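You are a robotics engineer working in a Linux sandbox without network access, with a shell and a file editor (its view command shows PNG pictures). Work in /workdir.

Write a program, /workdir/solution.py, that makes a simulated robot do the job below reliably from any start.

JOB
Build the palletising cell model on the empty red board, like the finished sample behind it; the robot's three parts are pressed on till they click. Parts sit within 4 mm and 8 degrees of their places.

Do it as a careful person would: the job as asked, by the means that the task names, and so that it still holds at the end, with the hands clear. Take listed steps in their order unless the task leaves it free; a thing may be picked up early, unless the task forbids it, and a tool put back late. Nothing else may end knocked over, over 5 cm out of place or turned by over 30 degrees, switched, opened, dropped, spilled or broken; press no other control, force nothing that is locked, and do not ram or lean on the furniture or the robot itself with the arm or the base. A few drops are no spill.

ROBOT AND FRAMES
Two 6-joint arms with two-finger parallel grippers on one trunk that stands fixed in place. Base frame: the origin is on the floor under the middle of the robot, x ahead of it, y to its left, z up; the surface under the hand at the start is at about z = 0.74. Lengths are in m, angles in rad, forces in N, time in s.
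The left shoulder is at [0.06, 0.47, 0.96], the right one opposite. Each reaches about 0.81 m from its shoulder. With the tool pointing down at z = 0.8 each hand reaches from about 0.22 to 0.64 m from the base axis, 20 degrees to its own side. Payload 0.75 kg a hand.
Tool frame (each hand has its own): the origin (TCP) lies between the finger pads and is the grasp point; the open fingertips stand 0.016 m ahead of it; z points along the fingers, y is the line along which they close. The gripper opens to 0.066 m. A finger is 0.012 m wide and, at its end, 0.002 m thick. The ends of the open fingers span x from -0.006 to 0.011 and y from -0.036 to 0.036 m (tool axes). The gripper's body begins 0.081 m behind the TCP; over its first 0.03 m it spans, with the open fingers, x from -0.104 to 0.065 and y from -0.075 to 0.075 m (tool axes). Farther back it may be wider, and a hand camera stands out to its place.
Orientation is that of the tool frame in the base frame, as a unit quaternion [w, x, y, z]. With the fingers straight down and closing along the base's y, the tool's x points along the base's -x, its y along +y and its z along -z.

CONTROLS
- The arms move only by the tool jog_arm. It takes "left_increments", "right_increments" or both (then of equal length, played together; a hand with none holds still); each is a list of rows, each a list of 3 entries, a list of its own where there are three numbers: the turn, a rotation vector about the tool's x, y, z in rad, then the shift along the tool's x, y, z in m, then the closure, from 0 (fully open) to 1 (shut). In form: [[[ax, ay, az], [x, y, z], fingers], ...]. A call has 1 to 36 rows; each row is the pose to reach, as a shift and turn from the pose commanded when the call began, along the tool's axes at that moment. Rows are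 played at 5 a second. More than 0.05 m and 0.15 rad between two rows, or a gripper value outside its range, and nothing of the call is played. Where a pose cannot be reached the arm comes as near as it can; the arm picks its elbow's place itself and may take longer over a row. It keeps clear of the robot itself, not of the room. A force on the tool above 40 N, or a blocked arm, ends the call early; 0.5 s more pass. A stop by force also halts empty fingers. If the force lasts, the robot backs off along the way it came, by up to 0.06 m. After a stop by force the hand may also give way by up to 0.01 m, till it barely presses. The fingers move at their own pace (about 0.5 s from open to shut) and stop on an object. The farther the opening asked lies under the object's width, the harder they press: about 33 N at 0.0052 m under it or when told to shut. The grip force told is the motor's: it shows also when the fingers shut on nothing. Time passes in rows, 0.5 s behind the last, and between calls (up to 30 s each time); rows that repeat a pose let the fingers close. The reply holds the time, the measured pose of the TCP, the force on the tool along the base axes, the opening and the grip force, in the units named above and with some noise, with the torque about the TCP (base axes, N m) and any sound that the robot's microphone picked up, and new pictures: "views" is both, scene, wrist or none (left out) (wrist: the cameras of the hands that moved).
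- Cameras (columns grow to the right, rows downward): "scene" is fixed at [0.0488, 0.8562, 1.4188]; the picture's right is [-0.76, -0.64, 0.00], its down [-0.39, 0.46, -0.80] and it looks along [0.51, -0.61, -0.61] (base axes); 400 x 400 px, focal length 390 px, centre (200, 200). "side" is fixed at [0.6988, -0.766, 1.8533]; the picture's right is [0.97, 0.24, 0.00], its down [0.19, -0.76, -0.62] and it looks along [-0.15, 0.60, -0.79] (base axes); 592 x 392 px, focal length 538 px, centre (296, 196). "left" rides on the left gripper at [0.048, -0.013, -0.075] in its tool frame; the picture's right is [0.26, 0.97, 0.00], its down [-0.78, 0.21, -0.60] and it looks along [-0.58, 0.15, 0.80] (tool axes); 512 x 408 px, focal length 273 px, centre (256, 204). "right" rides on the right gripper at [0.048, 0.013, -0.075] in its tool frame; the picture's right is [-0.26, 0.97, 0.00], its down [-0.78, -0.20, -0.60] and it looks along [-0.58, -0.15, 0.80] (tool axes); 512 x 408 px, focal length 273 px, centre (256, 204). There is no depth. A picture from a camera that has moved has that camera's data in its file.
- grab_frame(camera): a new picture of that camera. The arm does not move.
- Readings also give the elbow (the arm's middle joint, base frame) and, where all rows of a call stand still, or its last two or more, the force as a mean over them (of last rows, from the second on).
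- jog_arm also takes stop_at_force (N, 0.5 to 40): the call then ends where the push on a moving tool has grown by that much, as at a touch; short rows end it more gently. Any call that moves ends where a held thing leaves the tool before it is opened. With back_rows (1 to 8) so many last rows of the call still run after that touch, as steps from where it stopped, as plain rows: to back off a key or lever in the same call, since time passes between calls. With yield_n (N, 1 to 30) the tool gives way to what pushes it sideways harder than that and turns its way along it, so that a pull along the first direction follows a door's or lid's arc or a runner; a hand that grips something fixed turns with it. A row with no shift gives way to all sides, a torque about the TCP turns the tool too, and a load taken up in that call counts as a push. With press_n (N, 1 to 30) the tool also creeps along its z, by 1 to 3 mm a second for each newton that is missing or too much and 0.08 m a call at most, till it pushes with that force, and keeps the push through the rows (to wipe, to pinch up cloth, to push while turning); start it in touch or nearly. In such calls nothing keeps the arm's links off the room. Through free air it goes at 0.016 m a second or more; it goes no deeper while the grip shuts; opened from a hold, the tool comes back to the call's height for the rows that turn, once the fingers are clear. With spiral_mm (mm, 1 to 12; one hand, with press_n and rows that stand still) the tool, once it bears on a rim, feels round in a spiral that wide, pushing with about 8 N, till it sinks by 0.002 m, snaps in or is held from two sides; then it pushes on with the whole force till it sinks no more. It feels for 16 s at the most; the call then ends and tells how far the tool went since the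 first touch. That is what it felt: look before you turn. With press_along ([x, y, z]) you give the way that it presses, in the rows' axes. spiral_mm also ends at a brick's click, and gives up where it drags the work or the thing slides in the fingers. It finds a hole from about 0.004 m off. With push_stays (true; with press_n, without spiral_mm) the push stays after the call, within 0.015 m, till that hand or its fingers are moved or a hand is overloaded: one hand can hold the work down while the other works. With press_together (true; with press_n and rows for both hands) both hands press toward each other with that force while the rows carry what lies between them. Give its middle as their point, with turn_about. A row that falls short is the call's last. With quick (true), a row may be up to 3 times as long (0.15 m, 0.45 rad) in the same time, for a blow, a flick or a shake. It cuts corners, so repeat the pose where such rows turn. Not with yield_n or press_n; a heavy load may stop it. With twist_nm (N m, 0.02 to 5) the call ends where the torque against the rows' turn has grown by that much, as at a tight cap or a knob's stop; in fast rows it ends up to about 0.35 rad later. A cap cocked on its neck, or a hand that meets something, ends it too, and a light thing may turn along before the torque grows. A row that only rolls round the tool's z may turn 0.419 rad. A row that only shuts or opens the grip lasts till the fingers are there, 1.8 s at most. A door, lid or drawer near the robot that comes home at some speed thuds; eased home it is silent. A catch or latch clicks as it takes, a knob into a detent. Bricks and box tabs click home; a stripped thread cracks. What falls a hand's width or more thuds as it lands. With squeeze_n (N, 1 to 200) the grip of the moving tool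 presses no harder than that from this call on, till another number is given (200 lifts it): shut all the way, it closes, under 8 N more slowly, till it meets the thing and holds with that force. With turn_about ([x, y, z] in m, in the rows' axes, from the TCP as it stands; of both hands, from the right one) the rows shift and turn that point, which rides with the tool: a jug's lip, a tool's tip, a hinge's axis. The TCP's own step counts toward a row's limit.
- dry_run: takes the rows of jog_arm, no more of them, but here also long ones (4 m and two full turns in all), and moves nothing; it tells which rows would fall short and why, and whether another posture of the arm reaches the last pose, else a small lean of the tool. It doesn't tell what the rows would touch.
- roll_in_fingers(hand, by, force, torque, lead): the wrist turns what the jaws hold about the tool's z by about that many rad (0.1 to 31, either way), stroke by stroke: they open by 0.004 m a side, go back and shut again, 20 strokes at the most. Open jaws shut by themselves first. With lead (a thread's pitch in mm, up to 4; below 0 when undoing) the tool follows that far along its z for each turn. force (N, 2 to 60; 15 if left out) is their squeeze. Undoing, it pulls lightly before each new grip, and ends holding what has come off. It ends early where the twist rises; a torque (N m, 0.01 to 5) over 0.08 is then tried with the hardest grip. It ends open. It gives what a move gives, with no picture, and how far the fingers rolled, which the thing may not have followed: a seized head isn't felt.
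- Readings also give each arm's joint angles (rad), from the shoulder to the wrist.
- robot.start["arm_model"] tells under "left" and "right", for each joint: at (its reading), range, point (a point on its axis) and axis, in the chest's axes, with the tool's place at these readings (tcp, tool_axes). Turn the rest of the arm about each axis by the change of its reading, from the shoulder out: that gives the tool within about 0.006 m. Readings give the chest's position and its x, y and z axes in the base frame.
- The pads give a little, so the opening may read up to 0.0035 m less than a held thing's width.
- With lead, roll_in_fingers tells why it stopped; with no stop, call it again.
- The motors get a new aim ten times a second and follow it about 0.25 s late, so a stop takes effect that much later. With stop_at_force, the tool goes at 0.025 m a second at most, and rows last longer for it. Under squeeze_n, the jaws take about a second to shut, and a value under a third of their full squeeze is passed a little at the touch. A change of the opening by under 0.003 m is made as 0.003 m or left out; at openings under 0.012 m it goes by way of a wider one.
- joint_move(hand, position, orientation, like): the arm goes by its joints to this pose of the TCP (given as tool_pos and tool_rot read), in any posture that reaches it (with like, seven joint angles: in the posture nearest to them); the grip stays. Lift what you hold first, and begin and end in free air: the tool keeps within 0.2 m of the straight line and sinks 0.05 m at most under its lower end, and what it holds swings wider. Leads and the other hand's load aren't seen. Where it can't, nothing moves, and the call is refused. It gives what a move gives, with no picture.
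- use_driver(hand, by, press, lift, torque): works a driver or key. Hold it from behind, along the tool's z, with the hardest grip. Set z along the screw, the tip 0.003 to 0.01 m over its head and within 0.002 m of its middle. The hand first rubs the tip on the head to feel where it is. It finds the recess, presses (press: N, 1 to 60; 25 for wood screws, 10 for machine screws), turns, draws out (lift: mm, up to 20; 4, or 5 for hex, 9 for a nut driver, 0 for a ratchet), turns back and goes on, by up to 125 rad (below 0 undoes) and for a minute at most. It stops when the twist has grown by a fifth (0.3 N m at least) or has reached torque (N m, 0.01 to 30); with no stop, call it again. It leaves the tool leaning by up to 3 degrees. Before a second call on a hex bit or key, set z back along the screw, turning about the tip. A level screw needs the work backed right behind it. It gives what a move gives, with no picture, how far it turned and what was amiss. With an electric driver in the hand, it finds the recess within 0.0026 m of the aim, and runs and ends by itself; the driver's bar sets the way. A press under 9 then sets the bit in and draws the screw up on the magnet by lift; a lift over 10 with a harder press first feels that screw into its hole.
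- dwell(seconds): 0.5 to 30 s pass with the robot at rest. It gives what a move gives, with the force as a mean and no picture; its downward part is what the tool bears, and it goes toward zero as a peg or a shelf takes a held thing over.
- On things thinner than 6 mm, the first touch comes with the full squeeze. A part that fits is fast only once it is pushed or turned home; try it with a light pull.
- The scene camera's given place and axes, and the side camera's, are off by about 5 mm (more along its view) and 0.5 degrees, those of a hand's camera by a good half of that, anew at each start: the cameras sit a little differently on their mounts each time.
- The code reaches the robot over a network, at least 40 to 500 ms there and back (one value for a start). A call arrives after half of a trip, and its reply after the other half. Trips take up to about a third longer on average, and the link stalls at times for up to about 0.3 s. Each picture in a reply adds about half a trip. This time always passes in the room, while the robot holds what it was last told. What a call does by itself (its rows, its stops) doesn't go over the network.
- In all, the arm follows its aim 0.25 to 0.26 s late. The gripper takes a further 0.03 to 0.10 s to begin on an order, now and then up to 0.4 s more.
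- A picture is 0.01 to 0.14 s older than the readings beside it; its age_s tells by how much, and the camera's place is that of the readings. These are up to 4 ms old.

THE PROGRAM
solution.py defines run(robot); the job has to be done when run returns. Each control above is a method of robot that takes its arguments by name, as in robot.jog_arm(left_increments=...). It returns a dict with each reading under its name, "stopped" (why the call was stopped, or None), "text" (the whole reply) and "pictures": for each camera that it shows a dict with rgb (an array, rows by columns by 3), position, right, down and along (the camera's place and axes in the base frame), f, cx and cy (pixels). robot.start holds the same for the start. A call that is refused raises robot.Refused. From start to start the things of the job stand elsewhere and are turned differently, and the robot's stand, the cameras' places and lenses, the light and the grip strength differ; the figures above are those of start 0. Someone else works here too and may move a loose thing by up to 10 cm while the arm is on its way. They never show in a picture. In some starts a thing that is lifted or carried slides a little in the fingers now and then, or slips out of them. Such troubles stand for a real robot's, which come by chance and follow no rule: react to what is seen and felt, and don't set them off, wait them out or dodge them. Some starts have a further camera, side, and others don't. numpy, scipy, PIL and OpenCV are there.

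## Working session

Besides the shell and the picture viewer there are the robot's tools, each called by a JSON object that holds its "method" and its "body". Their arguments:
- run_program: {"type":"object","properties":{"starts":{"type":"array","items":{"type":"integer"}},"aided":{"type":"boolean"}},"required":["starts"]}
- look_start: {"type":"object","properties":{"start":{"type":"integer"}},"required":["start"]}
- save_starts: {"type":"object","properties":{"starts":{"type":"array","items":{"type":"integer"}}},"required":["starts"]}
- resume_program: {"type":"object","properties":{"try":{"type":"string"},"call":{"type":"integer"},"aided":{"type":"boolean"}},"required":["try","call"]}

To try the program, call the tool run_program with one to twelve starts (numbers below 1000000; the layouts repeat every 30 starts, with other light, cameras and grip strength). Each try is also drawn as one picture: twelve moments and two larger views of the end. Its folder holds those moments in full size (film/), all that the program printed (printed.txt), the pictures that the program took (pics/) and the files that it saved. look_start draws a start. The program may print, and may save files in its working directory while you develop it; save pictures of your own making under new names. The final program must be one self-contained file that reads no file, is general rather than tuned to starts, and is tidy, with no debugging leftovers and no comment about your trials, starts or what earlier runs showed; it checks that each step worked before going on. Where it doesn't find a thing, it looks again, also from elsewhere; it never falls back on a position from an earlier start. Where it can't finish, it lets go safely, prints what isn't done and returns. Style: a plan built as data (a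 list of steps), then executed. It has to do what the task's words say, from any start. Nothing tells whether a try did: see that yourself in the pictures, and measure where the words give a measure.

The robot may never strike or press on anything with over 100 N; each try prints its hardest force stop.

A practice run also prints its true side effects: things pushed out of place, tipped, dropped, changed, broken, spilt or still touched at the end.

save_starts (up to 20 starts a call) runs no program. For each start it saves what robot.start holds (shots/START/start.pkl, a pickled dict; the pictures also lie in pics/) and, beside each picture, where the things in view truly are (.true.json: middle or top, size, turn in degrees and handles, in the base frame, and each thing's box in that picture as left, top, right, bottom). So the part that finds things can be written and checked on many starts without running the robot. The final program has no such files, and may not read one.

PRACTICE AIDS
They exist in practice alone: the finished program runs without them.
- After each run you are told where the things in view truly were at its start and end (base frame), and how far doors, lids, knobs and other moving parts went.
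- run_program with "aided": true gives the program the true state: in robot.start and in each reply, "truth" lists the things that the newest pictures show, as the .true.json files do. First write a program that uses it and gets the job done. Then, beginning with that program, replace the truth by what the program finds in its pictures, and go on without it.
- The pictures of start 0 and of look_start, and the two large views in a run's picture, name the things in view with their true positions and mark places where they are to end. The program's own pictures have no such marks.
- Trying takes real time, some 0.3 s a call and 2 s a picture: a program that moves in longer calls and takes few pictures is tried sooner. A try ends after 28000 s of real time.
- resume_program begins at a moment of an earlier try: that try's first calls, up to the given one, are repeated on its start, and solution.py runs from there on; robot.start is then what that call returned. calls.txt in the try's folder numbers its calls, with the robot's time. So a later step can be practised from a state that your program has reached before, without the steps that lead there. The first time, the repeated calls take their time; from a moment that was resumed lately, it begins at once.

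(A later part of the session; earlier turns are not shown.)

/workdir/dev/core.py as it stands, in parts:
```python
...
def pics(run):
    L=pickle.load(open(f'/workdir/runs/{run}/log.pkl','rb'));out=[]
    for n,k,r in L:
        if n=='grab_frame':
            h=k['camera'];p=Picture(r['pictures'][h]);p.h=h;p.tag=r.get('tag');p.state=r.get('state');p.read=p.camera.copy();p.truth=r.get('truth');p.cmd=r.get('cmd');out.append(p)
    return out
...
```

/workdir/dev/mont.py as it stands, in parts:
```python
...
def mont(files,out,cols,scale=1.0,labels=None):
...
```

```bash
cd /workdir; cat src/a_geom.py src/b_vision.py src/c_search.py
```

```text
import itertools
import math
from collections import namedtuple

import cv2
import numpy as np
from scipy.spatial import ConvexHull, cKDTree
from scipy.spatial.transform import Rotation

MM = 0.001
DEG = math.pi / 180
X, Y, Z = np.eye(3)


# ---------------------------------------------------------------- poses

def rot(vector):
    return cv2.Rodrigues(np.asarray(vector, float))[0]


def rot_y(a):
    c, s = math.cos(a), math.sin(a)
    return np.array([[c, 0, s], [0, 1, 0], [-s, 0, c]])


def rot_z(a):
    c, s = math.cos(a), math.sin(a)
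    return np.array([[c, -s, 0], [s, c, 0], [0, 0, 1]])


def rotvec(R):
    return Rotation.from_matrix(R).as_rotvec()


def pose(R=np.eye(3), p=(0, 0, 0)):
    T = np.eye(4)
    T[:3, :3], T[:3, 3] = R, p
    return T


def inv(T):
    return pose(T[:3, :3].T, -T[:3, :3].T @ T[:3, 3])


def apply(T, points):
    return points @ T[:3, :3].T + T[:3, 3]


def shifted(T, offset):
    return pose(T[:3, :3], T[:3, 3] + offset)


def nudged(T, twist):
    """T turned about its own origin by twist[:3] and shifted by twist[3:], in base axes."""
    return pose(rot(twist[:3]) @ T[:3, :3], T[:3, 3] + twist[3:])


def twist_between(A, B):
    return np.r_[rotvec(B[:3, :3] @ A[:3, :3].T), B[:3, 3] - A[:3, 3]]


def blend(A, B, t):
    return nudged(A, t * twist_between(A, B))


def unit(v):
    return v / (np.linalg.norm(v, axis=-1, keepdims=True) + 1e-12)


def norm(v):
    return float(np.linalg.norm(v))


def skew(v):
    return np.array([[0, -v[2], v[1]], [v[2], 0, -v[0]], [-v[1], v[0], 0]])


def turn_onto(a, b):
    """The smallest rotation that takes the direction a to b."""
    axis = np.cross(a, b)
    if norm(axis) < 1e-9:
        return np.eye(3) if a @ b > 0 else rot(math.pi * unit(np.cross(a, [0.6, 0.48, 0.64])))
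    return rot(unit(axis) * math.atan2(norm(axis), a @ b))


def wrap(a):
    return (a + math.pi) % (2 * math.pi) - math.pi


# ---------------------------------------------------------------- shapes

PAINTS = {
    "unknown": (0, 0, 0), "table": (150, 122, 84), "red": (160, 60, 68), "slate": (72, 76, 86),
    "black": (32, 32, 35), "cream": (180, 180, 158), "grey": (150, 150, 142),
    "cheese": (190, 145, 70), "yellow": (180, 145, 30), "white": (175, 175, 180),
    "green": (35, 125, 60), "amber": (190, 130, 25), "steel": (115, 118, 128), "finger": (0, 0, 0),
}
PAINT = {name: i for i, name in enumerate(PAINTS)}
PAINT_RGB = np.array(list(PAINTS.values()), float)


def ring(r, n=24):
    a = np.arange(n) * 2 * math.pi / n
    return r * np.c_[np.cos(a), np.sin(a)]


def oblong(x, y, key=0.0):
    """A rectangle's corners, anticlockwise; key cuts the corner at +x, -y."""
    x, y = x / 2, y / 2
    cut = [(x - key, -y), (x, key - y)] if key else [(x, -y)]
    return np.array([(x, y), (-x, y), (-x, -y)] + cut)


def grown(outline, by):
    along = unit(np.roll(outline, -1, 0) - outline)
    out = np.c_[along[:, 1], -along[:, 0]]
    before = np.roll(out, 1, 0)
    return outline + by * (out + before) / (1 + (out * before).sum(1, keepdims=True))


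def loft(*levels):
    return np.vstack([np.c_[outline, np.full(len(outline), z)] for outline, z in levels])


def prism(outline, z0, z1):
    return loft((outline, z0), (outline, z1))


def across(outline, half):
    """A prism along y whose outline is given in x and z."""
    return prism(np.asarray(outline, float), -half, half)[:, [0, 2, 1]]


def box(x0, x1, y0, y1, z0, z1):
    return np.array(list(itertools.product((x0, x1), (y0, y1), (z0, z1))), float)


def walls(inner, thick, z0, z1, lead, drop):
    """The wall round a hole, as convex pieces; its mouth at z1 has a lead-in."""
    outer = grown(inner, thick)
    levels = [(inner, z0), (outer, z0), (outer, z1), (grown(inner, lead), z1),
              (inner, z1 - math.copysign(drop, z1 - z0))]
    return [loft(*[(o[[i - 1, i]], z) for o, z in levels]) for i in range(len(inner))]


def painted(paint, pieces, at=(0, 0)):
    return [(paint, p + [at[0], at[1], 0]) for p in pieces]


class Shape:
    """A union of convex pieces, each given as a paint and corners in mm."""

    def __init__(self, pieces):
        self.paint = np.array([PAINT[paint] for paint, _ in pieces])
        self.pieces = [corners * MM for _, corners in pieces]
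        self.corners = np.vstack(self.pieces)
        stops = np.cumsum([len(corners) for corners in self.pieces])
        self.slices = [slice(stop - len(corners), stop) for stop, corners in zip(stops, self.pieces)]
        planes, edges, first = [], [], 0
        for k, corners in enumerate(self.pieces):
            hull = ConvexHull(corners)
            faces = hull.equations
            alike = np.abs(faces[:, None] - faces[None]).max(2) < 1e-6
            planes.append(faces[np.unique(alike.argmax(1))])
            for f, others in enumerate(hull.neighbors):
                for corner, g in enumerate(others):
                    if g > f and not alike[f, g]:
                        ends = np.delete(hull.simplices[f], corner) + first
                        edges.append([*ends, k, *faces[f, :3], *faces[g, :3]])
            first += len(corners)
        self.planes = planes
        edges = np.array(edges)
        self.ends, self.edge_piece = edges[:, :2].astype(int), edges[:, 2].astype(int)
        self.sides = edges[:, 3:].reshape(-1, 2, 3)
        self.sharp = (self.sides[:, 0] * self.sides[:, 1]).sum(1) < math.cos(35 * DEG)
        self.low = np.array([c.min(0) for c in self.pieces])
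        self.high = np.array([c.max(0) for c in self.pieces])
        self.middle = (self.corners.min(0) + self.corners.max(0)) / 2
        self.radius = np.linalg.norm(self.corners - self.middle, axis=1).max()
        self._skin = None

    def cast(self, origin, rays):
        """Where rays from origin first meet the shape: depth, paint and surface normal."""
        depth, paint, normal = np.full(len(rays), np.inf), np.zeros(len(rays), int), np.zeros_like(rays)
        to = (self.low + self.high) / 2 - origin
        reach = (to ** 2).sum(1) - ((self.high - self.low) ** 2).sum(1) / 4
        towards = unit(rays) @ to.T
        near = (reach < 0) | (towards > np.sqrt(np.maximum(reach, 0)))
        for k in np.flatnonzero(near.any(0)):
            i, planes = np.flatnonzero(near[:, k]), self.planes[k]
            rate = rays[i] @ planes[:, :3].T + 1e-15
            t = -(planes[:, :3] @ origin + planes[:, 3]) / rate
            entering = np.where(rate < 0, t, -np.inf)
            enter = entering.max(1)
            hit = (enter > 0) & (enter < np.where(rate > 0, t, np.inf).min(1)) & (enter < depth[i])
            i = i[hit]
            depth[i], paint[i], normal[i] = enter[hit], self.paint[k], planes[entering[hit].argmax(1), :3]
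        return depth, paint, normal

    def distance(self, points, limit):
        """A lower bound of each point's distance from the shape (negative inside), up to limit."""
        out = np.full(len(points), limit)
        close = np.flatnonzero(((points - self.middle) ** 2).sum(1) < (self.radius + limit) ** 2)
        points = points[close]
        for planes, low, high in zip(self.planes, self.low, self.high):
            apart = np.maximum(low - points, points - high).max(1)
            near = apart < limit
            if near.any():
                i = close[near]
                d = (points[near] @ planes[:, :3].T + planes[:, 3]).max(1)
                out[i] = np.minimum(out[i], np.maximum(d, apart[near]))
        return out


# ---------------------------------------------------------------- seeing edges

TABLE_Z = 0.74
Outline = namedtuple("Outline", "points normals contrast weight where")
Match = namedtuple("Match", "pose share count info")


class Picture:
    """One picture, with the camera's pose as it is believed to be."""

    def __init__(self, data):
        self.rgb = np.asarray(data["rgb"], np.float32)
        self.light = self.rgb ** 2
        axes = np.array([data["right"], data["down"], data["along"]], float).T
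        self.camera = pose(Rotation.from_matrix(axes).as_matrix(), data["position"])
        self.f = data["f"]
        self.centre = np.array([data["cx"], data["cy"]]) - 0.5
        self.size = np.array(self.rgb.shape[1::-1])

    def project(self, points):
        p = apply(inv(self.camera), points)
        return p[..., :2] / np.maximum(p[..., 2:], 1e-3) * self.f + self.centre, p[..., 2]

    def rays(self, pixels):
        return np.c_[(pixels - self.centre) / self.f, np.ones(len(pixels))] @ self.camera[:3, :3].T

    def on_level(self, pixels, z):
        rays = self.rays(pixels)
        return self.camera[:3, 3] + rays * ((z - self.camera[2, 3]) / np.minimum(rays[:, 2:], -1e-3))

    def inside(self, pixels, margin=3):
        return ((pixels >= margin) & (pixels <= self.size - 1 - margin)).all(-1)

    def sample(self, pixels, image):
        pixels = pixels.astype(np.float32)
        return cv2.remap(image, pixels[..., 0], pixels[..., 1], cv2.INTER_LINEAR, borderMode=cv2.BORDER_REPLICATE)

    def cast(self, pixels, scene):
        """What a scene of (shape, pose) shows at these pixels: depth, paint, normal, index."""
        rays, eye = self.rays(pixels), self.camera[:3, 3]
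        paint = np.where(-rays[:, 2] * 0.7 > eye[2] - TABLE_Z, PAINT["table"], PAINT["unknown"])
        depth, normal, index = np.full(len(rays), 9.0), np.tile(Z, (len(rays), 1)), np.full(len(rays), -1)
        for k, (shape, T) in enumerate(scene):
            d, p, n = shape.cast(apply(inv(T), eye), rays @ T[:3, :3])
            hit = d < depth
            depth[hit], paint[hit], normal[hit], index[hit] = d[hit], p[hit], n[hit] @ T[:3, :3].T, k
        return depth, paint, normal, index


def outline(picture, shape, T, others, step=3.0):
    """Points on the shape's edges that show in the picture, and the change of colour due there."""
    eye = apply(inv(T), picture.camera[:3, 3])
    a, b = shape.corners[shape.ends[:, 0]], shape.corners[shape.ends[:, 1]]
    facing = (shape.sides * (eye - a)[:, None]).sum(2) > 0
    (pa, za), (pb, zb) = picture.project(apply(T, a)), picture.project(apply(T, b))
    length = np.minimum(np.linalg.norm(pb - pa, axis=1), 900)
    used = ((facing[:, 0] != facing[:, 1]) | (shape.sharp & facing[:, 0])) & (np.maximum(za, zb) > 0.02)
    counts = np.where(used & (length > 0.7), np.maximum(1, np.round(length / step)), 0).astype(int)
    edge = np.repeat(np.arange(len(a)), counts)
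    t = (np.arange(len(edge)) - np.repeat(np.cumsum(counts) - counts, counts) + 0.5) / counts[edge]
    points = a[edge] + t[:, None] * (b - a)[edge]
    pixels, depth = picture.project(apply(T, points))
    along = unit(picture.project(apply(T, points + 1e-3 * (b - a)[edge]))[0] - pixels)
    keep = np.flatnonzero(picture.inside(pixels) & (depth > 0.02))
    normals = np.c_[along[:, 1], -along[:, 0]]
    scene = [(shape, T)] + list(others)

    def both_sides(offset):
        sides = pixels[keep] + offset * np.array([-1, 1])[:, None, None] * normals[keep]
        return [v.reshape(2, len(keep), *v.shape[1:]) for v in picture.cast(sides.reshape(-1, 2), scene)]

    d, paint, n, index = both_sides(0.03)
    gap = np.abs(d - depth[keep])
    apart = (paint[0] != paint[1]) | ((n[0] * n[1]).sum(1) < math.cos(35 * DEG)) | (gap.max(0) > 6 * MM)
    real = apart & (gap.min(0) < 1.5 * MM) & (d.min(0) > depth[keep] - 1.5 * MM) & (index == 0).any(0)
    keep, paint = keep[real], paint[:, real]
    _, wide, _, index = both_sides(1.5)
    known = (wide != PAINT["unknown"]).all(0) & (wide != PAINT["finger"]).all(0)
    contrast = (PAINT_RGB[wide[1]] - PAINT_RGB[wide[0]]) * known[:, None]
    weight = np.where(paint[0] == paint[1], 0.35, 1.0) * np.where((wide == paint).all(0), 1.0, 0.3)
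    weight *= np.minimum(1, length[edge[keep]] / counts[edge[keep]] / step)
    if PAINT["finger"] not in shape.paint:
        weight[(wide == PAINT["finger"]).any(0)] = 0
    ok = weight > 0
    keep = keep[ok]
    return Outline(points[keep], normals[keep], contrast[ok], weight[ok], (edge[keep], t[keep]))


HUE_FIRST = np.eye(3) - 0.55 / 3


def edge_peaks(picture, pixels, normals, contrast, reach, most=4):
    """The best steps of colour across each outline point: their offsets and merits (0 to 1)."""
    t = np.arange(-reach - 1.5, reach + 1.51, 0.5)
    line = pixels[:, None] + t[None, :, None] * normals[:, None]
    side = np.c_[-normals[:, 1], normals[:, 0]][:, None]
    profile = sum(picture.sample(line + s * side, picture.light) for s in (-1, 0, 1)) / 3
    step = (profile[:, 4:] + profile[:, 3:-1] - profile[:, 1:-3] - profile[:, :-4]) / 2
    level = np.sqrt(profile[:, 2:-2])
    light, step = np.linalg.norm(step @ HUE_FIRST, axis=2), step / (2 * level + 1) @ HUE_FIRST
    size = np.linalg.norm(step, axis=2)
    agree = (step * unit(contrast @ HUE_FIRST)[:, None]).sum(2) / (size + 1e-6)
    gate = np.where(np.abs(contrast).sum(1, keepdims=True) > 60, np.clip(1.6 * agree, 0.03, 1), 0.7)
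    merit = gate * size ** 2 / (size ** 2 + (3 + 0.06 * level.mean(2)) ** 2)
    left, mid, right = light[:, :-2], light[:, 1:-1], light[:, 2:]
    size = size[:, 1:-1] * ((mid > left) & (mid >= right))
    merit = merit[:, 1:-1] * (size > 2.5) * np.sqrt(size / (size.max(1, keepdims=True) + 1e-6))
    offset = t[3:-3] + 0.25 * np.clip((right - left) / np.maximum(2 * mid - left - right, 1e-6), -1, 1)
    best = np.argsort(-merit, axis=1)[:, :most]
    return np.take_along_axis(offset, best, 1), np.take_along_axis(merit, best, 1)


def edge_slopes(picture, T, points, normals):
    """How far each point moves along its normal (pixels) for a twist of T."""
    world = apply(T, points)
    p = apply(inv(picture.camera), world)
    pull = np.c_[normals, -(normals * p[:, :2]).sum(1) / p[:, 2]] * (picture.f / p[:, 2:]) @ picture.camera[:3, :3].T
    return np.c_[np.cross(world - T[:3, 3], pull), pull]


def soft_choice(offsets, merits, at, sigma):
    """The offset each point is drawn to and how surely, with steps farther than sigma fading."""
    miss = offsets - at[:, None]
    w = merits * np.exp(-0.5 * (miss / sigma) ** 2)
    total = w.sum(1)
    return (w * miss).sum(1) / (total + 1e-9), total / (total + 0.15)


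def fit(picture, shape, T, cov, others, reach=12, start=None):
    """The pose at which the shape's edges lie on the picture's, given a prior pose and covariance."""
    prior, stiffness = T, np.linalg.inv(cov)
    T = T if start is None else start
    stages = [r for r in (24, 12, 6) if r <= reach] + [3, 2]
    for r in stages:
        line = outline(picture, shape, T, others, 3.0 if r <= 3 else 5.0)
        if len(line.points) < 8:
            return Match(T, 0.0, 0, np.zeros((6, 6)))
        origin = picture.project(apply(T, line.points))[0]
        offsets, merits = edge_peaks(picture, origin, line.normals, line.contrast, r + 1)
        trust = line.weight / max(1.0, math.sqrt(line.weight.sum() / 12))
        for sigma in np.geomspace(r / 2, r / 4, 6):
            at = ((picture.project(apply(T, line.points))[0] - origin) * line.normals).sum(1)
            miss, sure = soft_choice(offsets, merits, at, sigma)
            J = edge_slopes(picture, T, line.points, line.normals)
            w = trust * sure / (0.6 * sigma) ** 2
            info = J.T @ (w[:, None] * J)
            T = nudged(T, np.linalg.solve(info + stiffness, J.T @ (w * miss) - stiffness @ twist_between(prior, T)))
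    found = (merits * np.exp(-0.5 * ((offsets - at[:, None]) / 0.8) ** 2)).max(1)
    return Match(T, float(found @ line.weight / line.weight.sum()), float(line.weight.sum()), info)


def spread(turn, shift, axes=np.eye(3), pivot=(0, 0, 0)):
    """The covariance of a twist, from spreads about and along axes at a pivot (seen from the origin)."""
    A = np.block([[axes, np.zeros((3, 3))], [skew(pivot) @ axes, axes]])
    return A @ np.diag(np.r_[np.ones(3) * turn, np.ones(3) * shift] ** 2) @ A.T


# ---------------------------------------------------------------- seeing colours

def tones(rgb):
    """Brightness, redness and yellowness, on scales that shade and colour cast only shift."""
    r, g, b = np.moveaxis(np.log(np.asarray(rgb, np.float32) + 12), -1, 0)
    return np.stack([(r + g + b) / 3, r - g, g - b], -1)


PAINT_TONE = tones(PAINT_RGB)
TONE_SPREAD = np.array([0.33, 0.06, 0.1], np.float32)


def likeness(picture, tint):
    """For each paint, how well each pixel's colour goes with it (0 to 1)."""
    seen = tones(cv2.GaussianBlur(picture.rgb, (0, 0), 0.7)) - tint
    apart = np.array([(((seen - tone) / TONE_SPREAD) ** 2).sum(2) for tone in PAINT_TONE], np.float32)
    apart[[PAINT["unknown"], PAINT["finger"]]] = 20
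    return np.exp(-0.3 * (apart - apart.min(0)))


def sketch(picture, scene, canvas, corner=(0, 0)):
    """Paints a scene of (shape, pose) on the canvas, far pieces first."""
    pieces = []
    for shape, T in scene:
        pixels, depth = picture.project(apply(T, shape.corners))
        pixels = np.clip((pixels - corner) * 8, -40000, 40000).astype(np.int32)
        for paint, part in zip(shape.paint, shape.slices):
            if depth[part].max() > 0.02:
                pieces.append((depth[part].max(), paint, pixels[part]))
    for _, paint, pixels in sorted(pieces, key=lambda piece: -piece[0]):
        cv2.fillConvexPoly(canvas, cv2.convexHull(pixels), int(paint), cv2.LINE_8, 3)
    return canvas


def coarse_match(picture, like, shape, guesses, reach, others):
    """Each guessed pose, slid across the picture to where its colours match best, with its score."""
    eye = picture.camera[:3, 3]
    far = norm(apply(guesses[0], shape.middle) - eye)
    size = picture.size[::-1]
    behind = sketch(picture, others, np.full(size, PAINT["table"], np.uint8))
    nearer = [(s, T) for s, T in others if norm(apply(T, s.middle) - eye) < far and s.radius < 0.15]
    hidden = (sketch(picture, nearer, np.zeros(size, np.uint8)) > 0) | (behind == PAINT["finger"])
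    usual = np.take_along_axis(like, behind[None], 0)[0]
    paints = np.unique(shape.paint)
    margin = reach + 100
    gain = [np.pad((like[k] - usual) * ~hidden, margin) for k in paints]
    stray = np.maximum(np.max(gain, 0), 0)
    found = []
    for T in guesses:
        pixels = picture.project(apply(T, shape.corners))[0]
        low = np.maximum(pixels.min(0) - 5, -99).astype(int)
        high = np.minimum(pixels.max(0) + 6, picture.size + 99).astype(int)
        if (high - low).min() < 4:
            continue
        drawn = sketch(picture, [(shape, T)], np.zeros((high - low)[::-1], np.uint8), low)
        rim = (cv2.dilate(drawn, np.ones((7, 7), np.uint8)) > 0) & (drawn == 0)
        window = tuple(slice(low[i] + margin - reach, high[i] + margin + reach) for i in (1, 0))
        layers = [(g, drawn == k) for g, k in zip(gain, paints)] + [(stray, -1.0 * rim)]
        score = sum(cv2.matchTemplate(g[window], t.astype(np.float32), cv2.TM_CCORR) for g, t in layers if t.any())
        _, best, _, at = cv2.minMaxLoc(np.float32(score))
        middle = apply(T, shape.middle)
        pixel, depth = picture.project(middle[None])
        moved = eye + picture.rays(pixel + at - reach)[0] * depth
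        found.append((best, best / max(1, (drawn > 0).sum()), shifted(T, moved - middle)))
    return sorted(found, key=lambda f: -f[0])
```

```bash
cd /workdir; cat dev/parts0.py dev/kin.py dev/explib.py dev/core.py dev/fit_board.py
```

```text
from ba import *
import kin
cams=pickle.load(open('/workdir/dev/cams.pkl','rb'))
def fingers(w):
    blade=np.array([(x,y,15.55) for x in(8.76,-1.18) for y in(-.1,1.56)]+[(-27.3,7,-58.5),(-27.3,24,-58.5),(20.9,5.2,-43.5),(20.9,26.5,-43.5)])
    c=ring(11.5,12)+[17.4,-51.8];bulge=np.vstack([np.c_[c[:,0],np.full(12,y),c[:,1]] for y in(7,25)]+[box(-27,18,9,26,-70,-69)])
    return Shape([('finger',(k+[0,w/2,0])*[1,s,1]) for s in(1,-1) for k in(blade,bulge)])
FO=fingers(66)
def prep(p):
    p.mount=nudged(kin.cam_in_tool(p.h),cams[p.h]+[0,0,0,0,0,.0015]);p.f=271.6
    p.tool=p.read@inv(kin.cam_in_tool(p.h));p.camera=p.tool@p.mount;p.fing=[(FO,p.tool)];return p
S=[prep(p) for p in pics('006_start0')+pics('007_start0')]
S5=[prep(p) for p in pics('005_start0')]
def start(p,sh,guesses,reach=45,others=[]):
    like=likeness(p,np.zeros(3,np.float32));best=None
    for sc,_,T in coarse_match(p,like,sh,guesses,reach,p.fing+others)[:3]:
        m=fit(p,sh,T,spread(3*DEG,8*MM),p.fing+others,12)
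        if best is None or m.share>best.share:best=m
    return dict(p=p,T=best.pose,prior=best.pose,others=p.fing+others,share=best.share)
def show(V,sh,out,cols=4,crop=170,scale=3):
    mont([draw(v['p'],[(sh,v['T'])],v['others'],scale,crop,step=1.5) for v in V],out,cols,labels=[f"{i} {v['share']:.2f}" for i,v in enumerate(V)])
def along_y(outline,y0,y1):return prism(np.asarray(outline,float),y0,y1)[:,[0,2,1]]
def rounded(x,y,r):return np.array([(x/2,y/2-r),(x/2-r,y/2),(r-x/2,y/2),(-x/2,y/2-r),(-x/2,r-y/2),(r-x/2,-y/2),(x/2-r,-y/2),(x/2,r-y/2)])
def base(P):
    g=type('g',(),P)
    o=oblong(g.w,g.w,g.k);p=oblong(g.p,g.p,g.pk)
    return painted('black',[prism(o,0,g.h),loft((ring(g.r0),g.h),(ring(g.r1),g.h1))])+painted('steel',[loft((p,g.h1),(p,g.top-.8),(grown(p,-.8),g.top))])
def upper(P):
    g=type('g',(),P)
    out=painted('cream',walls(oblong(g.si,g.si,g.sk),g.st,g.sh,0,g.sl,g.sd)+[prism(ring(g.r),g.sh,g.z1),
      loft((rounded(g.a0,g.b0,g.e),g.z1),(rounded(g.a1,g.b0,g.e),g.z2)),
      loft((rounded(g.a2,g.b2,g.e)+[g.x2,0],g.z2),(rounded(g.a3,g.b2,g.e)+[g.x3,0],g.z3))])
    out+=painted('black',[across(ring(g.dr,20)+[0,g.dz],g.dy)])+painted('steel',[loft((oblong(g.p,g.p,g.pk),g.z3),(oblong(g.p,g.p,g.pk),g.top-.8),(grown(oblong(g.p,g.p,g.pk),-.8),g.top))],(g.x3,0))
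    return out
def fore(P):
    g=type('g',(),P)
    out=painted('cream',walls(oblong(g.si,g.si,g.sk),g.st,g.sh,0,g.sl,g.sd)+[
      across([(g.xa,g.sh),(g.xb,g.sh),(g.xd,g.z2),(g.xc,g.z1)],g.b0),
      across([(20,g.l0),(g.wx,g.l1),(g.wx,g.u1),(30,g.u0)],g.c0),across(ring(g.wr,16)+[g.wx,g.wz],g.wy),prism(ring(g.nr,12)+[g.wx,0],g.nz,g.wz)])
    out+=painted('black',[across(ring(g.dr,20)+[g.dx,g.dz],g.dy),box(g.mx,-10,-g.my,g.my,g.m0,g.m1),box(g.wx-g.bx,g.wx+g.bx,-g.by,g.by,g.bz0,g.bz1)])
    out+=painted('steel',[prism(ring(g.tr,12)+[g.wx,0],g.bz1,g.nz)])
    for s in(1,-1):out+=painted('red',[loft((ring(g.cr,12),g.cz),(ring(2,12),g.cz+g.ch))],(g.wx,s*g.cy))+painted('amber',[prism(ring(1.8,8),g.cz+g.ch,g.bz0)],(g.wx,s*g.cy))
    return out
def moved(pieces,T):return [(p,apply(T,c)) for p,c in pieces]
def pallet(P):
    g=type('g',(),P)
    return painted('black',[prism(oblong(g.a,g.b),0,g.z0),prism(oblong(g.a,g.b),g.z1,g.h)]+[box(-g.c,g.c,y0,y1,g.z0,g.z1) for y0,y1 in((-g.y2,-g.y1),(-g.y0,g.y0),(g.y1,g.y2))])
def fence(P):
    g=type('g',(),P)
    return painted('yellow',[box(-g.w,-g.wi,-g.t,g.t,0,g.h),box(g.wi,g.w,-g.t,g.t,0,g.h),box(-g.wi,g.wi,-g.t,g.t,0,g.z0),box(-g.wi,g.wi,-g.t,g.t,g.z1,g.h)])
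def fence_rack(P):
    g=type('g',(),P);out=painted('slate',[prism(oblong(g.ra,g.rb),0,g.rz)])
    for y in(-50,0,50):out+=painted('slate',walls(oblong(g.ia,g.ib),g.rt,g.rz,g.rh,1.3,2.7),(0,y))+moved(fence(P),pose(p=(0,y,g.rz)))
    return out
def post(P):return painted('black',[prism(ring(P['pr'],16),0,P['ph'])])
def beacon(P):
    g=type('g',(),P)
    return painted('white',[prism(ring(g.sr,16),0,g.l0)])+[(c,prism(ring(g.lr,16),a,b)) for c,a,b in(('green',g.l0,g.l1),('amber',g.l1,g.l2),('red',g.l2,g.ph))]
def rod_rack(P):
    g=type('g',(),P);out=painted('slate',[prism(oblong(g.ra,g.rb),0,g.rz)])
    for x in(-72,-24,24,72):out+=painted('slate',walls(ring(g.ri+(g.rk if x==72 else 0),16),g.rt,g.rz,g.rh,1,1.7),(x,0))+moved(beacon(P) if x==72 else post(P),pose(p=(x,0,g.rz)))
    return out
def wheel(P):
    g=type('g',(),P)
    return painted('cheese',[loft(*[(ring(r,24),z) for r,z in((g.r0,0),(g.r1,3),(g.r2,7),(g.r3,g.h/2),(g.r2,g.h-7),(g.r1,g.h-3),(g.r0,g.h))])])
def cabinet(P):
    g=type('g',(),P)
    return painted('grey',[prism(oblong(g.a,g.b),0,g.h)])+painted('red',[along_y(ring(g.r,12)+[g.x,g.z],-g.b/2-.15,0)])+painted('black',[box(g.hx,g.hx+g.hw,-g.b/2-.15,0,g.h0,g.h1)])
import numpy as np, pickle, math
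from scipy.spatial.transform import Rotation as Rot
SIGN={'left':-1.0,'right':1.0}
SH={'left':np.array([0.06,0.47,0.96]),'right':np.array([0.06,-0.47,0.96])}
L1,L2,L3,A1=0.3059,0.300,0.200,0.1965
LO=np.array([-3.054,-1.815,0.035,-3.054,-1.832,-3.054]);HI=np.array([3.054,1.221,3.106,3.054,2.199,3.054])
def Rz(a):c,s=math.cos(a),math.sin(a);return np.array([[c,-s,0],[s,c,0],[0,0,1.]])
def Ry(a):c,s=math.cos(a),math.sin(a);return np.array([[c,0,s],[0,1,0],[-s,0,c]])
def Rx(a):c,s=math.cos(a),math.sin(a);return np.array([[1,0,0],[0,c,-s],[0,s,c]])
def T_(R=np.eye(3),p=(0,0,0)):
    T=np.eye(4);T[:3,:3]=R;T[:3,3]=p;return T
def inv(T):return T_(T[:3,:3].T,-T[:3,:3].T@T[:3,3])
def fk(h,q):
    s=SIGN[h];W=Rz(s*q[0])
    w=SH[h]+W@(L1*Ry(q[1]+A1)[:,2]+L2*Ry(q[1]+q[2])[:,2])
    R=W@Ry(q[1]+q[2])@Rz(s*q[3])@Ry(q[4])@Rz(s*q[5])
    return T_(R,w+L3*R[:,2])
def wrap(a):return (a+np.pi)%(2*np.pi)-np.pi
def ik(h,T,m=0.03):
    s=SIGN[h];w=T[:3,3]-L3*T[:3,2]-SH[h];r=math.hypot(w[0],w[1]);d=np.linalg.norm(w)
    c=(d*d-L1*L1-L2*L2)/(2*L1*L2)
    if abs(c)>0.995:return []
    b=math.acos(c);az=math.atan2(w[1],w[0]);a1=math.atan2(r,w[2])-math.atan2(L2*math.sin(b),L1+L2*c)
    M=(Rz(az)@Ry(a1+b)).T@T[:3,:3];out=[]
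    for g in(1,-1):
        q5=g*math.acos(np.clip(M[2,2],-1,1));q4=math.atan2(g*M[1,2],g*M[0,2]);q6=math.atan2(g*M[2,1],-g*M[2,0])
        q=np.array([s*az,a1-A1,b+A1,s*q4,q5,s*q6])
        if (q>LO+m).all() and (q<HI-m).all():out.append(q)
    return out
def q6(r,h):q=r[h+'_joint angles'];return np.array(q[:2]+q[3:])
def q7(q):return [float(x) for x in (q[0],q[1],0,*q[2:])]
def tool(r,h):
    w,x,y,z=r[h+'_tool_rot'];return T_(Rot.from_quat([x,y,z,w]).as_matrix(),r[h+'_tool_pos'])
def quat(R):x,y,z,w=Rot.from_matrix(R).as_quat();return [w,x,y,z]
def campose(p):
    R=np.array([p['right'],p['down'],p['along']]).T;U,_,V=np.linalg.svd(R);return T_(U@V,p['position'])
def cam_in_tool(h):
    s=SIGN[h];a=np.radians(14.75);b=np.radians(36.62)
    right=np.array([-s*math.sin(a),math.cos(a),0]);along=np.array([-math.sin(b)*math.cos(a),-s*math.sin(b)*math.sin(a),math.cos(b)])
    return T_(np.array([right,np.cross(along,right),along]).T,[0.0482,s*0.0128,-0.0744])
def cam_in_tool(h):
    s=SIGN[h];a=np.radians(14.75);b=np.radians(36.62)
    right=np.array([-s*math.sin(a),math.cos(a),0]);along=np.array([-math.sin(b)*math.cos(a),-s*math.sin(b)*math.sin(a),math.cos(b)])
    return T_(np.array([right,np.cross(along,right),along]).T,[0.0482,s*0.0128,-0.0744])
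def view_pose(h,target,az,el,dist,qnow,zmin,aim=0.25):
    """camera at azimuth/elevation from target; picks a roll that is reachable and keeps the hand high"""
    d=np.array([math.cos(el)*math.cos(az),math.cos(el)*math.sin(az),math.sin(el)]);best=None
    for roll in np.radians(np.arange(0,360,15)):
        z=-d;x=np.cross(z,[0.01,0.02,1]);x/=np.linalg.norm(x)
        R=np.array([x,np.cross(z,x),z]).T@Rz(roll)@Rx(-aim)
        T=T_(R,np.array(target)+d*dist)@inv(cam_in_tool(h))
        pts=np.array([[0,.036,.016,1],[0,-.036,.016,1],[-.104,.05,-.081,1],[-.104,-.05,-.081,1],[.065,.075,-.081,1],[.065,-.075,-.081,1],[0,0,-.2,1]])@T.T
        if pts[:,2].min()<zmin:continue
        for q in ik(h,T,0.1):
            c=T[2,2]*2+0.15*np.abs(q-qnow).sum()
            if best is None or c<best[0]:best=(c,T,q)
    return best
class X:
    def __init__(s,robot):s.robot=robot;s.r=robot.start;s.log=[];s.n=0
    def call(s,name,**k):
        r=getattr(s.robot,name)(**k);s.r={**s.r,**r};s.last=r
        s.log.append((name,k,{a:b for a,b in r.items()}));return r
    def go(s,h,T,q):
        try:s.call('joint_move',hand=h,position=[float(x) for x in T[:3,3]],orientation=quat(T[:3,:3]),like=q7(q))
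        except s.robot.Refused as e:print('refused',e);return False
        if s.r['stopped']:print('stopped',s.r['stopped'])
        return True
    def view(s,h,target,az,el,dist,zmin,tag,aim=0.25):
        for dist in dist+np.arange(0,0.1,0.01):
            b=view_pose(h,target,np.radians(az),np.radians(el),dist,q6(s.r,h),zmin,aim)
            if b is not None:break
        if b is None:print('no view',tag,az,el,dist);return
        if s.go(h,b[1],b[2]):
            s.call('dwell',seconds=0.5)
            s.call('grab_frame',camera=h);s.log[-1][2]['tag']=tag;s.log[-1][2]['cmd']=b[1];s.log[-1][2]['state']={k:v for k,v in s.r.items() if k not in('pictures','text','truth')}
            s.n+=1;print(s.n,tag,az,el,dist)
    def goq(s,h,q):s.go(h,fk(h,q),np.array(q))
    def save(s):pickle.dump(s.log,open('log.pkl','wb'))
import glob,pickle,sys,time
for f in sorted(glob.glob('/workdir/src/[a-y]_*.py')):
    exec(compile(open(f).read(),f,'exec'),globals())
np.set_printoptions(precision=2,suppress=True,linewidth=220)
def pics(run):
    L=pickle.load(open(f'/workdir/runs/{run}/log.pkl','rb'));out=[]
    for n,k,r in L:
        if n=='grab_frame':
            h=k['camera'];p=Picture(r['pictures'][h]);p.h=h;p.tag=r.get('tag');p.state=r.get('state');p.read=p.camera.copy();p.truth=r.get('truth');p.cmd=r.get('cmd');out.append(p)
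    return out
def draw(p,items,others=(),scale=2,crop=None,gamma=0.7,step=2.0):
    im=(255*(p.rgb[...,::-1]/255.)**gamma).astype(np.uint8)
    im=cv2.resize(im,None,fx=scale,fy=scale,interpolation=cv2.INTER_CUBIC);allpx=[]
    for k,(sh,T) in enumerate(items):
        L=outline(p,sh,T,[x for j,x in enumerate(items) if j!=k]+list(others),step)
        if not len(L.points):continue
        px=(p.project(apply(T,L.points))[0]+.5)*scale-.5;allpx.append(px)
        for q,w in zip(px,L.weight):cv2.circle(im,(int(round(q[0]*8)),int(round(q[1]*8))),7,(0,255,0) if w>.5 else (255,255,0),-1,cv2.LINE_AA,3)
    if crop and allpx:
        a=np.vstack(allpx);c=((a.min(0)+a.max(0))/2).astype(int);r=crop*scale//2
        im=cv2.copyMakeBorder(im,r,r,r,r,0)[c[1]:c[1]+2*r,c[0]:c[0]+2*r].copy()
    return im
sys.path.insert(0,'/workdir/dev')
from mont import mont
from ba import *
def board(P):
    g=type('g',(),P);z=g.z
    out=painted('black',[box(-g.L/2,g.L/2,-g.W/2,g.W/2,0,z-.2)])+painted('red',[box(-g.L/2,g.L/2,-g.W/2,g.W/2,z-.2,z)])
    out+=painted('slate',[prism(ring(g.dr,32),z,z+g.dh)],(g.mx,g.my))
    for a in(90,210,330):out+=painted('slate',walls(ring(g.si,16),g.so-g.si,z,z+g.sh,g.sl,g.sd),(g.mx+g.mr*math.cos(a*DEG),g.my+g.mr*math.sin(a*DEG)))
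    out+=painted('slate',walls(ring(g.ki,16),g.ko-g.ki,z,z+g.kh,g.sl,g.sd),(g.kx,g.ky))
    out+=painted('slate',walls(oblong(g.bi,g.bi,g.bk),g.bt,z,z+g.bh,g.bl,g.bd),(g.bx,g.by))
    out+=painted('slate',walls(oblong(g.pa,g.pb),g.pt,z,z+g.ph,g.pl,g.pd),(g.px,g.py))
    out+=painted('slate',walls(oblong(g.ca,g.cb),g.ct,z,z+g.ch,g.cl,g.cd),(g.cx,g.cy))
    for at,o in(((g.f1,g.fy),(g.fa,g.fb)),((g.f2,g.fy),(g.fa,g.fb)),((g.f3x,g.f3y),(g.fb,g.fa))):out+=painted('slate',walls(oblong(*o),g.ft,z,z+g.fh,g.fl,g.fd),at)
    return out
if __name__=='__main__':
    P=dict(L=340,W=220,z=12,dr=19,dh=16,mx=-120,my=-45,mr=28.5,si=5.7,so=9,sh=16,sl=1,sd=2,ki=6,ko=9.5,kh=14,kx=148,ky=90,bi=48,bk=9,bt=3.5,bh=8,bl=1.3,bd=2,bx=-10,by=-35,pa=58,pb=98,pt=3,ph=5,pl=1,pd=2,px=100,py=-35,ca=52,cb=34,ct=3.5,ch=8,cl=1.3,cd=2,cx=-128,cy=75,f1=-38,f2=62,fy=94,f3x=156,f3y=18,fa=80,fb=10,ft=3.5,fh=10,fl=1,fd=2)
    S=pics('005_start0');B=pose(rot_z(-92*DEG),[0.518,0.193,0.74]);sh=Shape(board(P))
    # finger mask from the per-pixel maximum over all pictures
    mx=np.percentile([p.rgb.max(2) for p in S],90,axis=0);mask=cv2.dilate((mx<75).astype(np.uint8),np.ones((7,7)));cv2.imwrite('/workdir/view/m.png',mask*255)
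    ins=Picture.inside
    def inside(s,px,margin=3):
        ok=ins(s,px,margin);q=np.clip(px,0,s.size-1).astype(int);return ok&(mask[q[:,1],q[:,0]]==0)
    Picture.inside=inside
    V=[]
    for p in S[:26]:
        t=time.time();m=fit(p,sh,B,spread(2*DEG,5*MM,pivot=p.camera[:3,3]-B[:3,3]),[],24);print(round(m.share,2),int(m.count),round(time.time()-t,2),end='; ')
        V.append(dict(p=p,T=m.pose,others=[]))
    P=bundle(board,P,['L','W'],V,(8,8,6,4,3,3,2,2),prior=3)
    pickle.dump((P,[v['T'] for v in V]),open('/workdir/dev/board.pkl','wb'))
    sh=Shape(board(P));print([round(v['share'],2) for v in V])
    mont([draw(V[i]['p'],[(sh,V[i]['T'])]) for i in(1,6,13,24)],'/workdir/view/a.png',2)
```

View /workdir/start0/pics/000_side.png

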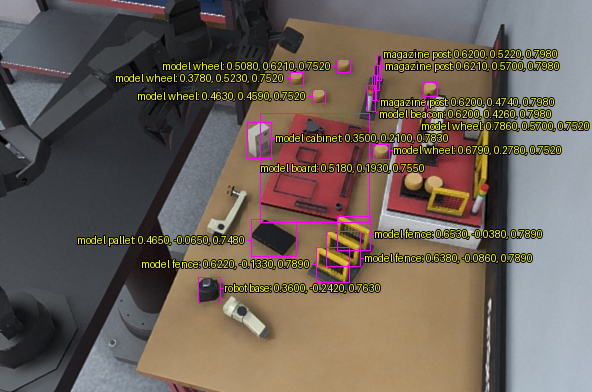

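View /workdir/start0/pics/000_scene.png

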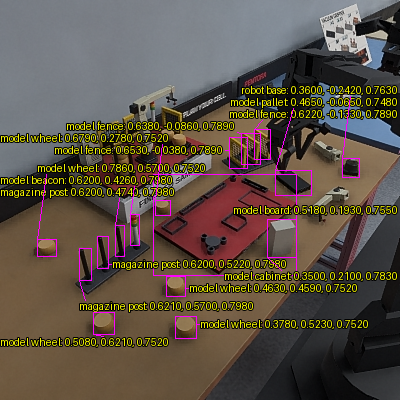

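```bash
cd /workdir; cat dev/truth.py dev/mont.py dev/logs.py dev/ba.py dev/fit_finger.py dev/exp5.py; ls shots/0 shots/0/pics; python -c "
import json
for t in json.load(open('shots/0/pics/000_scene.true.json')): print(t)
" | cut -c1-300 | head -30
```

```text
import json,glob
def things(s):
    seen={}
    for f in sorted(glob.glob(f'/workdir/shots/{s}/pics/*.true.json')):
        for t in json.load(open(f))['things']:
            seen[(t['name'],tuple(t['centre']))]=t
    return list(seen.values())
import sys,cv2,numpy as np
def mont(files,out,cols,scale=1.0,labels=None):
    ims=[cv2.imread(f) if isinstance(f,str) else f for f in files]
    ims=[cv2.resize(i,None,fx=scale,fy=scale,interpolation=cv2.INTER_CUBIC) if scale!=1 else i for i in ims]
    h=max(i.shape[0] for i in ims);w=max(i.shape[1] for i in ims)
    rows=(len(ims)+cols-1)//cols
    M=np.zeros((rows*h,cols*w,3),np.uint8)
    for k,i in enumerate(ims):
        r,c=divmod(k,cols);M[r*h:r*h+i.shape[0],c*w:c*w+i.shape[1]]=i
        if labels: cv2.putText(M,str(labels[k]),(c*w+3,r*h+14),0,0.5,(0,255,255),1)
    cv2.imwrite(out,M)
if __name__=='__main__':
    mont(sys.argv[4:],sys.argv[1],int(sys.argv[2]),float(sys.argv[3]),[f.split('/')[-3]+'/'+f.split('/')[-1][:-4] if f.count('/')>1 else f for f in sys.argv[4:]])
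import pickle,numpy as np,cv2,sys
sys.path.insert(0,'/workdir/dev')
from kin import *
def shots(run):
    L=pickle.load(open(f'/workdir/runs/{run}/log.pkl','rb'));out=[]
    for n,k,r in L:
        if n=='grab_frame':
            h=k['camera'];p=r['pictures'][h]
            out.append(dict(h=h,rgb=p['rgb'],C=campose(p),f=p['f'],tag=r.get('tag'),state=r.get('state'),cmd=r.get('cmd'),truth=r.get('truth'),keys=list(r)))
    return out
from core import *
def bundle(build,par,fixed,views,rounds=(3,3,2,2),prior=2.0,cov=None,verbose=True,fitf=False):
    """views: list of dict(p,T,others). build(par)->pieces. Per-view pose free (weak prior)."""
    names=[k for k in par if k not in fixed];p0=dict(par)
    for r in rounds:
        sh=Shape(build(par));n=len(names)+3*fitf
        D=[(np.vstack([c for _,c in build({**par,k:par[k]+.01})])*MM-sh.corners)/.01 for k in names]
        H=np.eye(n)/prior**2;g=np.zeros(n);g[:len(names)]=[(p0[k]-par[k])/prior**2 for k in names];tot=0;cnt=0;ss=0
        for v in views:
            p=v['p'];C=v.get('cov',spread(2*DEG,5*MM))
            m=fit(p,sh,v.get('prior',v['T']),C,v['others'],reach=6 if r>=3 else 3,start=v['T']);v['T']=T=m.pose;v['share']=m.share
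            L=outline(p,sh,T,v['others'],2.0)
            if len(L.points)<10:continue
            px=p.project(apply(T,L.points))[0]
            o,me=edge_peaks(p,px,L.normals,L.contrast,r+2);miss,sure=soft_choice(o,me,np.zeros(len(o)),r/2.5)
            J=edge_slopes(p,T,L.points,L.normals);e,t=L.where
            A=[((d[sh.ends[e,0]]*(1-t[:,None])+d[sh.ends[e,1]]*t[:,None])@T[:3,:3].T*J[:,3:]).sum(1) for d in D]
            if fitf:A+=[((px-p.centre)*L.normals).sum(1)/p.f,L.normals[:,0],L.normals[:,1]]
            A=np.array(A).T;w=L.weight*sure
            Hp=J.T@(w[:,None]*J)+np.linalg.inv(C);B=A.T@(w[:,None]*J)
            H+=A.T@(w[:,None]*A)-B@np.linalg.solve(Hp,B.T);g+=A.T@(w*miss)-B@np.linalg.solve(Hp,J.T@(w*miss))
            ss+=w@miss**2;cnt+=w.sum()
        d=np.linalg.solve(H,g);sd=np.sqrt(np.diag(np.linalg.inv(H)))
        for k,x in zip(names,d):par[k]+=x
        if fitf:
            for v in views:v['p'].f+=d[-3];v['p'].centre=v['p'].centre+d[-2:]
        if verbose:print('rms',round((ss/cnt)**.5,3),'share',np.round(np.mean([v['share'] for v in views]),3),(views[0]['p'].f,views[0]['p'].centre) if fitf else '')
    print(', '.join(f'{k}={par[k]:.2f}'+(f'(±{s:.1f})' if s>.15 else '') for k,s in zip(names,sd)))
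    return par
from core import *
import kin
from scipy.optimize import least_squares
S=pics('009_start0')
W=[66,52.8,39.6,26.4,13.2,0]*2
def fingers(P,w):
    g=type('g',(),P);out=[]
    blade=np.array([(g.xa,g.y0,g.zt),(g.xb,g.y0,g.zt),(g.xa,g.y0+g.t,g.zt),(g.xb,g.y0+g.t,g.zt),(g.xm,g.ymi,-60),(g.xm,g.ymo,-60),(g.xp,g.ypi,-45),(g.xp,g.ypo,-45)])
    c=ring(g.br,12)+[g.bx,g.bz];bulge=np.vstack([np.c_[c[:,0],np.full(12,y),c[:,1]] for y in(g.bi,g.bo)])
    for s in(1,-1):out+=[('finger',(k+[0,w/2,0])*[1,s,1]) for k in(blade,bulge)]
    return out
P=dict(xa=8,xb=-1.5,y0=-.5,zt=16,t=1,xm=-20,ymi=9,ymo=24,xp=18,ypi=7,ypo=20,br=11,bx=18,bz=-55,bi=8,bo=24)
views=[(p,w,p.h) for p,w in zip(S,W)]
for s in range(1,30):
    st=pickle.load(open(f'/workdir/shots/{s}/start.pkl','rb'))
    for h in('left','right'):p=Picture(st['pictures'][h]);p.h=h;views.append((p,66,(s,h)))
cams={k:np.zeros(6) for _,_,k in views};names=[k for k in P if k not in('ymo',)];P0=dict(P)
import core;core.TABLE_Z=-10
PAINT_RGB[PAINT['finger']]=0
C0=np.diag([.3*DEG]*3+[3*MM]*3)**2
P.update(xa=8.9,xb=-1,y0=-.17,zt=15,t=1.5,xm=-26,ymi=7,xp=21,ypi=5.5,ypo=25);P0=dict(P)
sh=Shape(fingers(P,66));G=np.array(list(itertools.product(*[np.arange(-7,7.1,.7)]*3)))*MM
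for p,w,k in views:
    if w!=66:continue
    p.camera=kin.cam_in_tool(p.h);T=np.eye(4);L=outline(p,sh,T,[],8.);ok=L.weight>.7;pts=L.points[ok];nr=L.normals[ok]
    px=p.project(pts)[0];nr=nr*np.where(p.cast(px+nr,[(sh,T)])[3]==0,1,-1)[:,None]
    im=cv2.GaussianBlur(np.log(p.rgb.max(2)+10),(0,0),1.5);q=p.project(pts[None]-G[:,None])[0]
    sc=np.tanh((p.sample(q-2*nr,im)-p.sample(q+2*nr,im))*2).mean(1)-.003*((G/3/MM)**2).sum(1);cams[k][3:]=G[sc.argmax()]
for it,r in enumerate((5,4,3,3,2,2,1.5,1.5,1.5)):
    n=len(names);keys=list(cams);H=np.zeros((n+6*len(keys),)*2);g=np.zeros(len(H));H[:n,:n]=np.eye(n)/3**2;g[:n]=[(P0[k]-P[k])/9 for k in names];ss=cnt=0
    for j,k in enumerate(keys):i=n+6*j;H[i:i+6,i:i+6]=np.linalg.inv(C0);g[i:i+6]=-np.linalg.solve(C0,cams[k])
    for p,w,k in views:
        sh=Shape(fingers(P,w));D=[(np.vstack([c for _,c in fingers({**P,a:P[a]+.01},w)])*MM-sh.corners)/.01 for a in names]
        p.camera=nudged(kin.cam_in_tool(p.h),cams[k]);T=np.eye(4)
        L=outline(p,sh,T,[],4.);ok=L.weight>.7;pts=L.points[ok];nr=L.normals[ok];e,t=L.where[0][ok],L.where[1][ok]
        if not len(pts):print(it,k,w,len(L.points),P,cams[k]);continue
        px=p.project(pts)[0];inside=p.cast(px+nr,[(sh,T)])[3]==0;con=np.where(inside[:,None],-1,1)*np.array([70,70,70.])
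        o,me=edge_peaks(p,px,nr,con,int(r)+2);miss,sure=soft_choice(o,me,np.zeros(len(o)),r/2)
        Jp=edge_slopes(p,T,pts,nr)[:,3:];Jc=-np.c_[np.cross(pts-p.camera[:3,3],Jp),Jp]
        A=np.array([((d[sh.ends[e,0]]*(1-t[:,None])+d[sh.ends[e,1]]*t[:,None])*Jp).sum(1) for d in D]).T
        wt=sure*np.where(sh.edge_piece[e]%2==0,1,.1)/(r/2)**2*.3;i=n+6*keys.index(k);ix=np.r_[0:n,i:i+6];J=np.c_[A,Jc]
        H[np.ix_(ix,ix)]+=J.T@(wt[:,None]*J);g[ix]+=J.T@(wt*miss);ss+=wt@miss**2;cnt+=wt.sum()
    d=np.linalg.solve(H,g)
    for a,x in zip(names,d):P[a]+=x
    for j,k in enumerate(keys):cams[k]=cams[k]+d[n+6*j:n+6*j+6]
    print(r,(ss/cnt)**.5)
print({k:round(float(v),2) for k,v in P.items()});A=np.array(list(cams.values()))*np.r_[[1/DEG]*3,[1000]*3];print(A.mean(0),A.std(0));print(A[:8])
pickle.dump(cams,open('cams.pkl','wb'))
mont([draw(views[i][0],[(Shape(fingers(P,views[i][1])),np.eye(4))],scale=1.5) for i in(0,3,4,9,14,21)],'/workdir/view/a.png',3)
def run(robot):
    x=X(robot)
    x.goq('right',[0.0,-0.3,1.6,0,1.3,0])
    for roll in(0,90,180):
        z=unit_([0.5,-1,0]);xx=np.array([0,0,1.]);R=np.array([xx,np.cross(z,xx),z]).T@Rz(np.radians(roll))
        T=T_(R,[0.36,0.0,0.98]);qs=ik('left',T,0.05)
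        if not qs:print('no',roll);continue
        q=min(qs,key=lambda q:np.abs(q-q6(x.r,'left')).sum());x.go('left',T,q)
        c=T[:3,3]-0.05*z
        for az,el,d in((-63,50,.2),(-130,30,.22),(-140,0,.25)):
            x.view('right',c,az,el,d,0.86,'hand',0.3)
        x.goq('right',[0.0,-0.3,1.6,0,1.3,0])
    x.save()
def unit_(v):v=np.array(v,float);return v/np.linalg.norm(v)
shots/0:
pics
start.pkl

shots/0/pics:
000_left.json
000_left.png
000_left.true.json
000_right.json
000_right.png
000_right.true.json
000_scene.json
000_scene.png
000_scene.true.json
000_side.json
000_side.png
000_side.true.json
time_s
things
```

```bash
cd /workdir; export OMP_NUM_THREADS=1 OPENBLAS_NUM_THREADS=1; cat > /tmp/a.py <<'E'
import sys;sys.path.insert(0,'/workdir/dev')
from core import *
S=pics('005_start0');print([(i,p.tag) for i,p in enumerate(S)])
S6=pics('006_start0')+pics('007_start0');print([(i,p.tag) for i,p in enumerate(S6)])
ims=[S[i].rgb[...,::-1].astype(np.uint8) for i in (1,13,len(S)-1,len(S)-3)]
mont(ims,'view/a.png',2,1.3)
E
python /tmp/a.py; ls shots/*/pics/000_side.png | wc -l
```

```text
[(0, 'board'), (1, 'board'), (2, 'board'), (3, 'board'), (4, 'board'), (5, 'board'), (6, 'seat'), (7, 'seat'), (8, 'seat'), (9, 'seat'), (10, 'seat'), (11, 'seat'), (12, 'seat'), (13, 'seat'), (14, 'seat'), (15, 'seat'), (16, 'seat'), (17, 'seat'), (18, 'seat'), (19, 'seat'), (20, 'seat'), (21, 'seat'), (22, 'seat'), (23, 'seat'), (24, 'seat'), (25, 'seat'), (26, 'sample'), (27, 'sample'), (28, 'sample'), (29, 'sample'), (30, 'sample')]
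[(0, 'upper'), (1, 'upper'), (2, 'upper'), (3, 'upper'), (4, 'upper'), (5, 'fore'), (6, 'fore'), (7, 'fore'), (8, 'fore'), (9, 'fore'), (10, 'fore'), (11, 'pallet'), (12, 'fence'), (13, 'fence'), (14, 'rack'), (15, 'cab'), (16, 'base'), (17, 'base'), (18, 'base'), (19, 'base'), (20, 'base'), (21, 'base'), (22, 'base'), (23, 'base'), (24, 'upper'), (25, 'upper'), (26, 'upper'), (27, 'upper'), (28, 'pallet'), (29, 'pallet'), (30, 'pallet'), (31, 'fence'), (32, 'fence'), (33, 'fence'), (34, 'fence'), (35, 'rack'), (36, 'rack'), (37, 'rack'), (38, 'rack'), (39, 'wheel'), (40, 'wheel'), (41, 'wheel'), (42, 'cab'), (43, 'cab'), (44, 'cab')]
30
```

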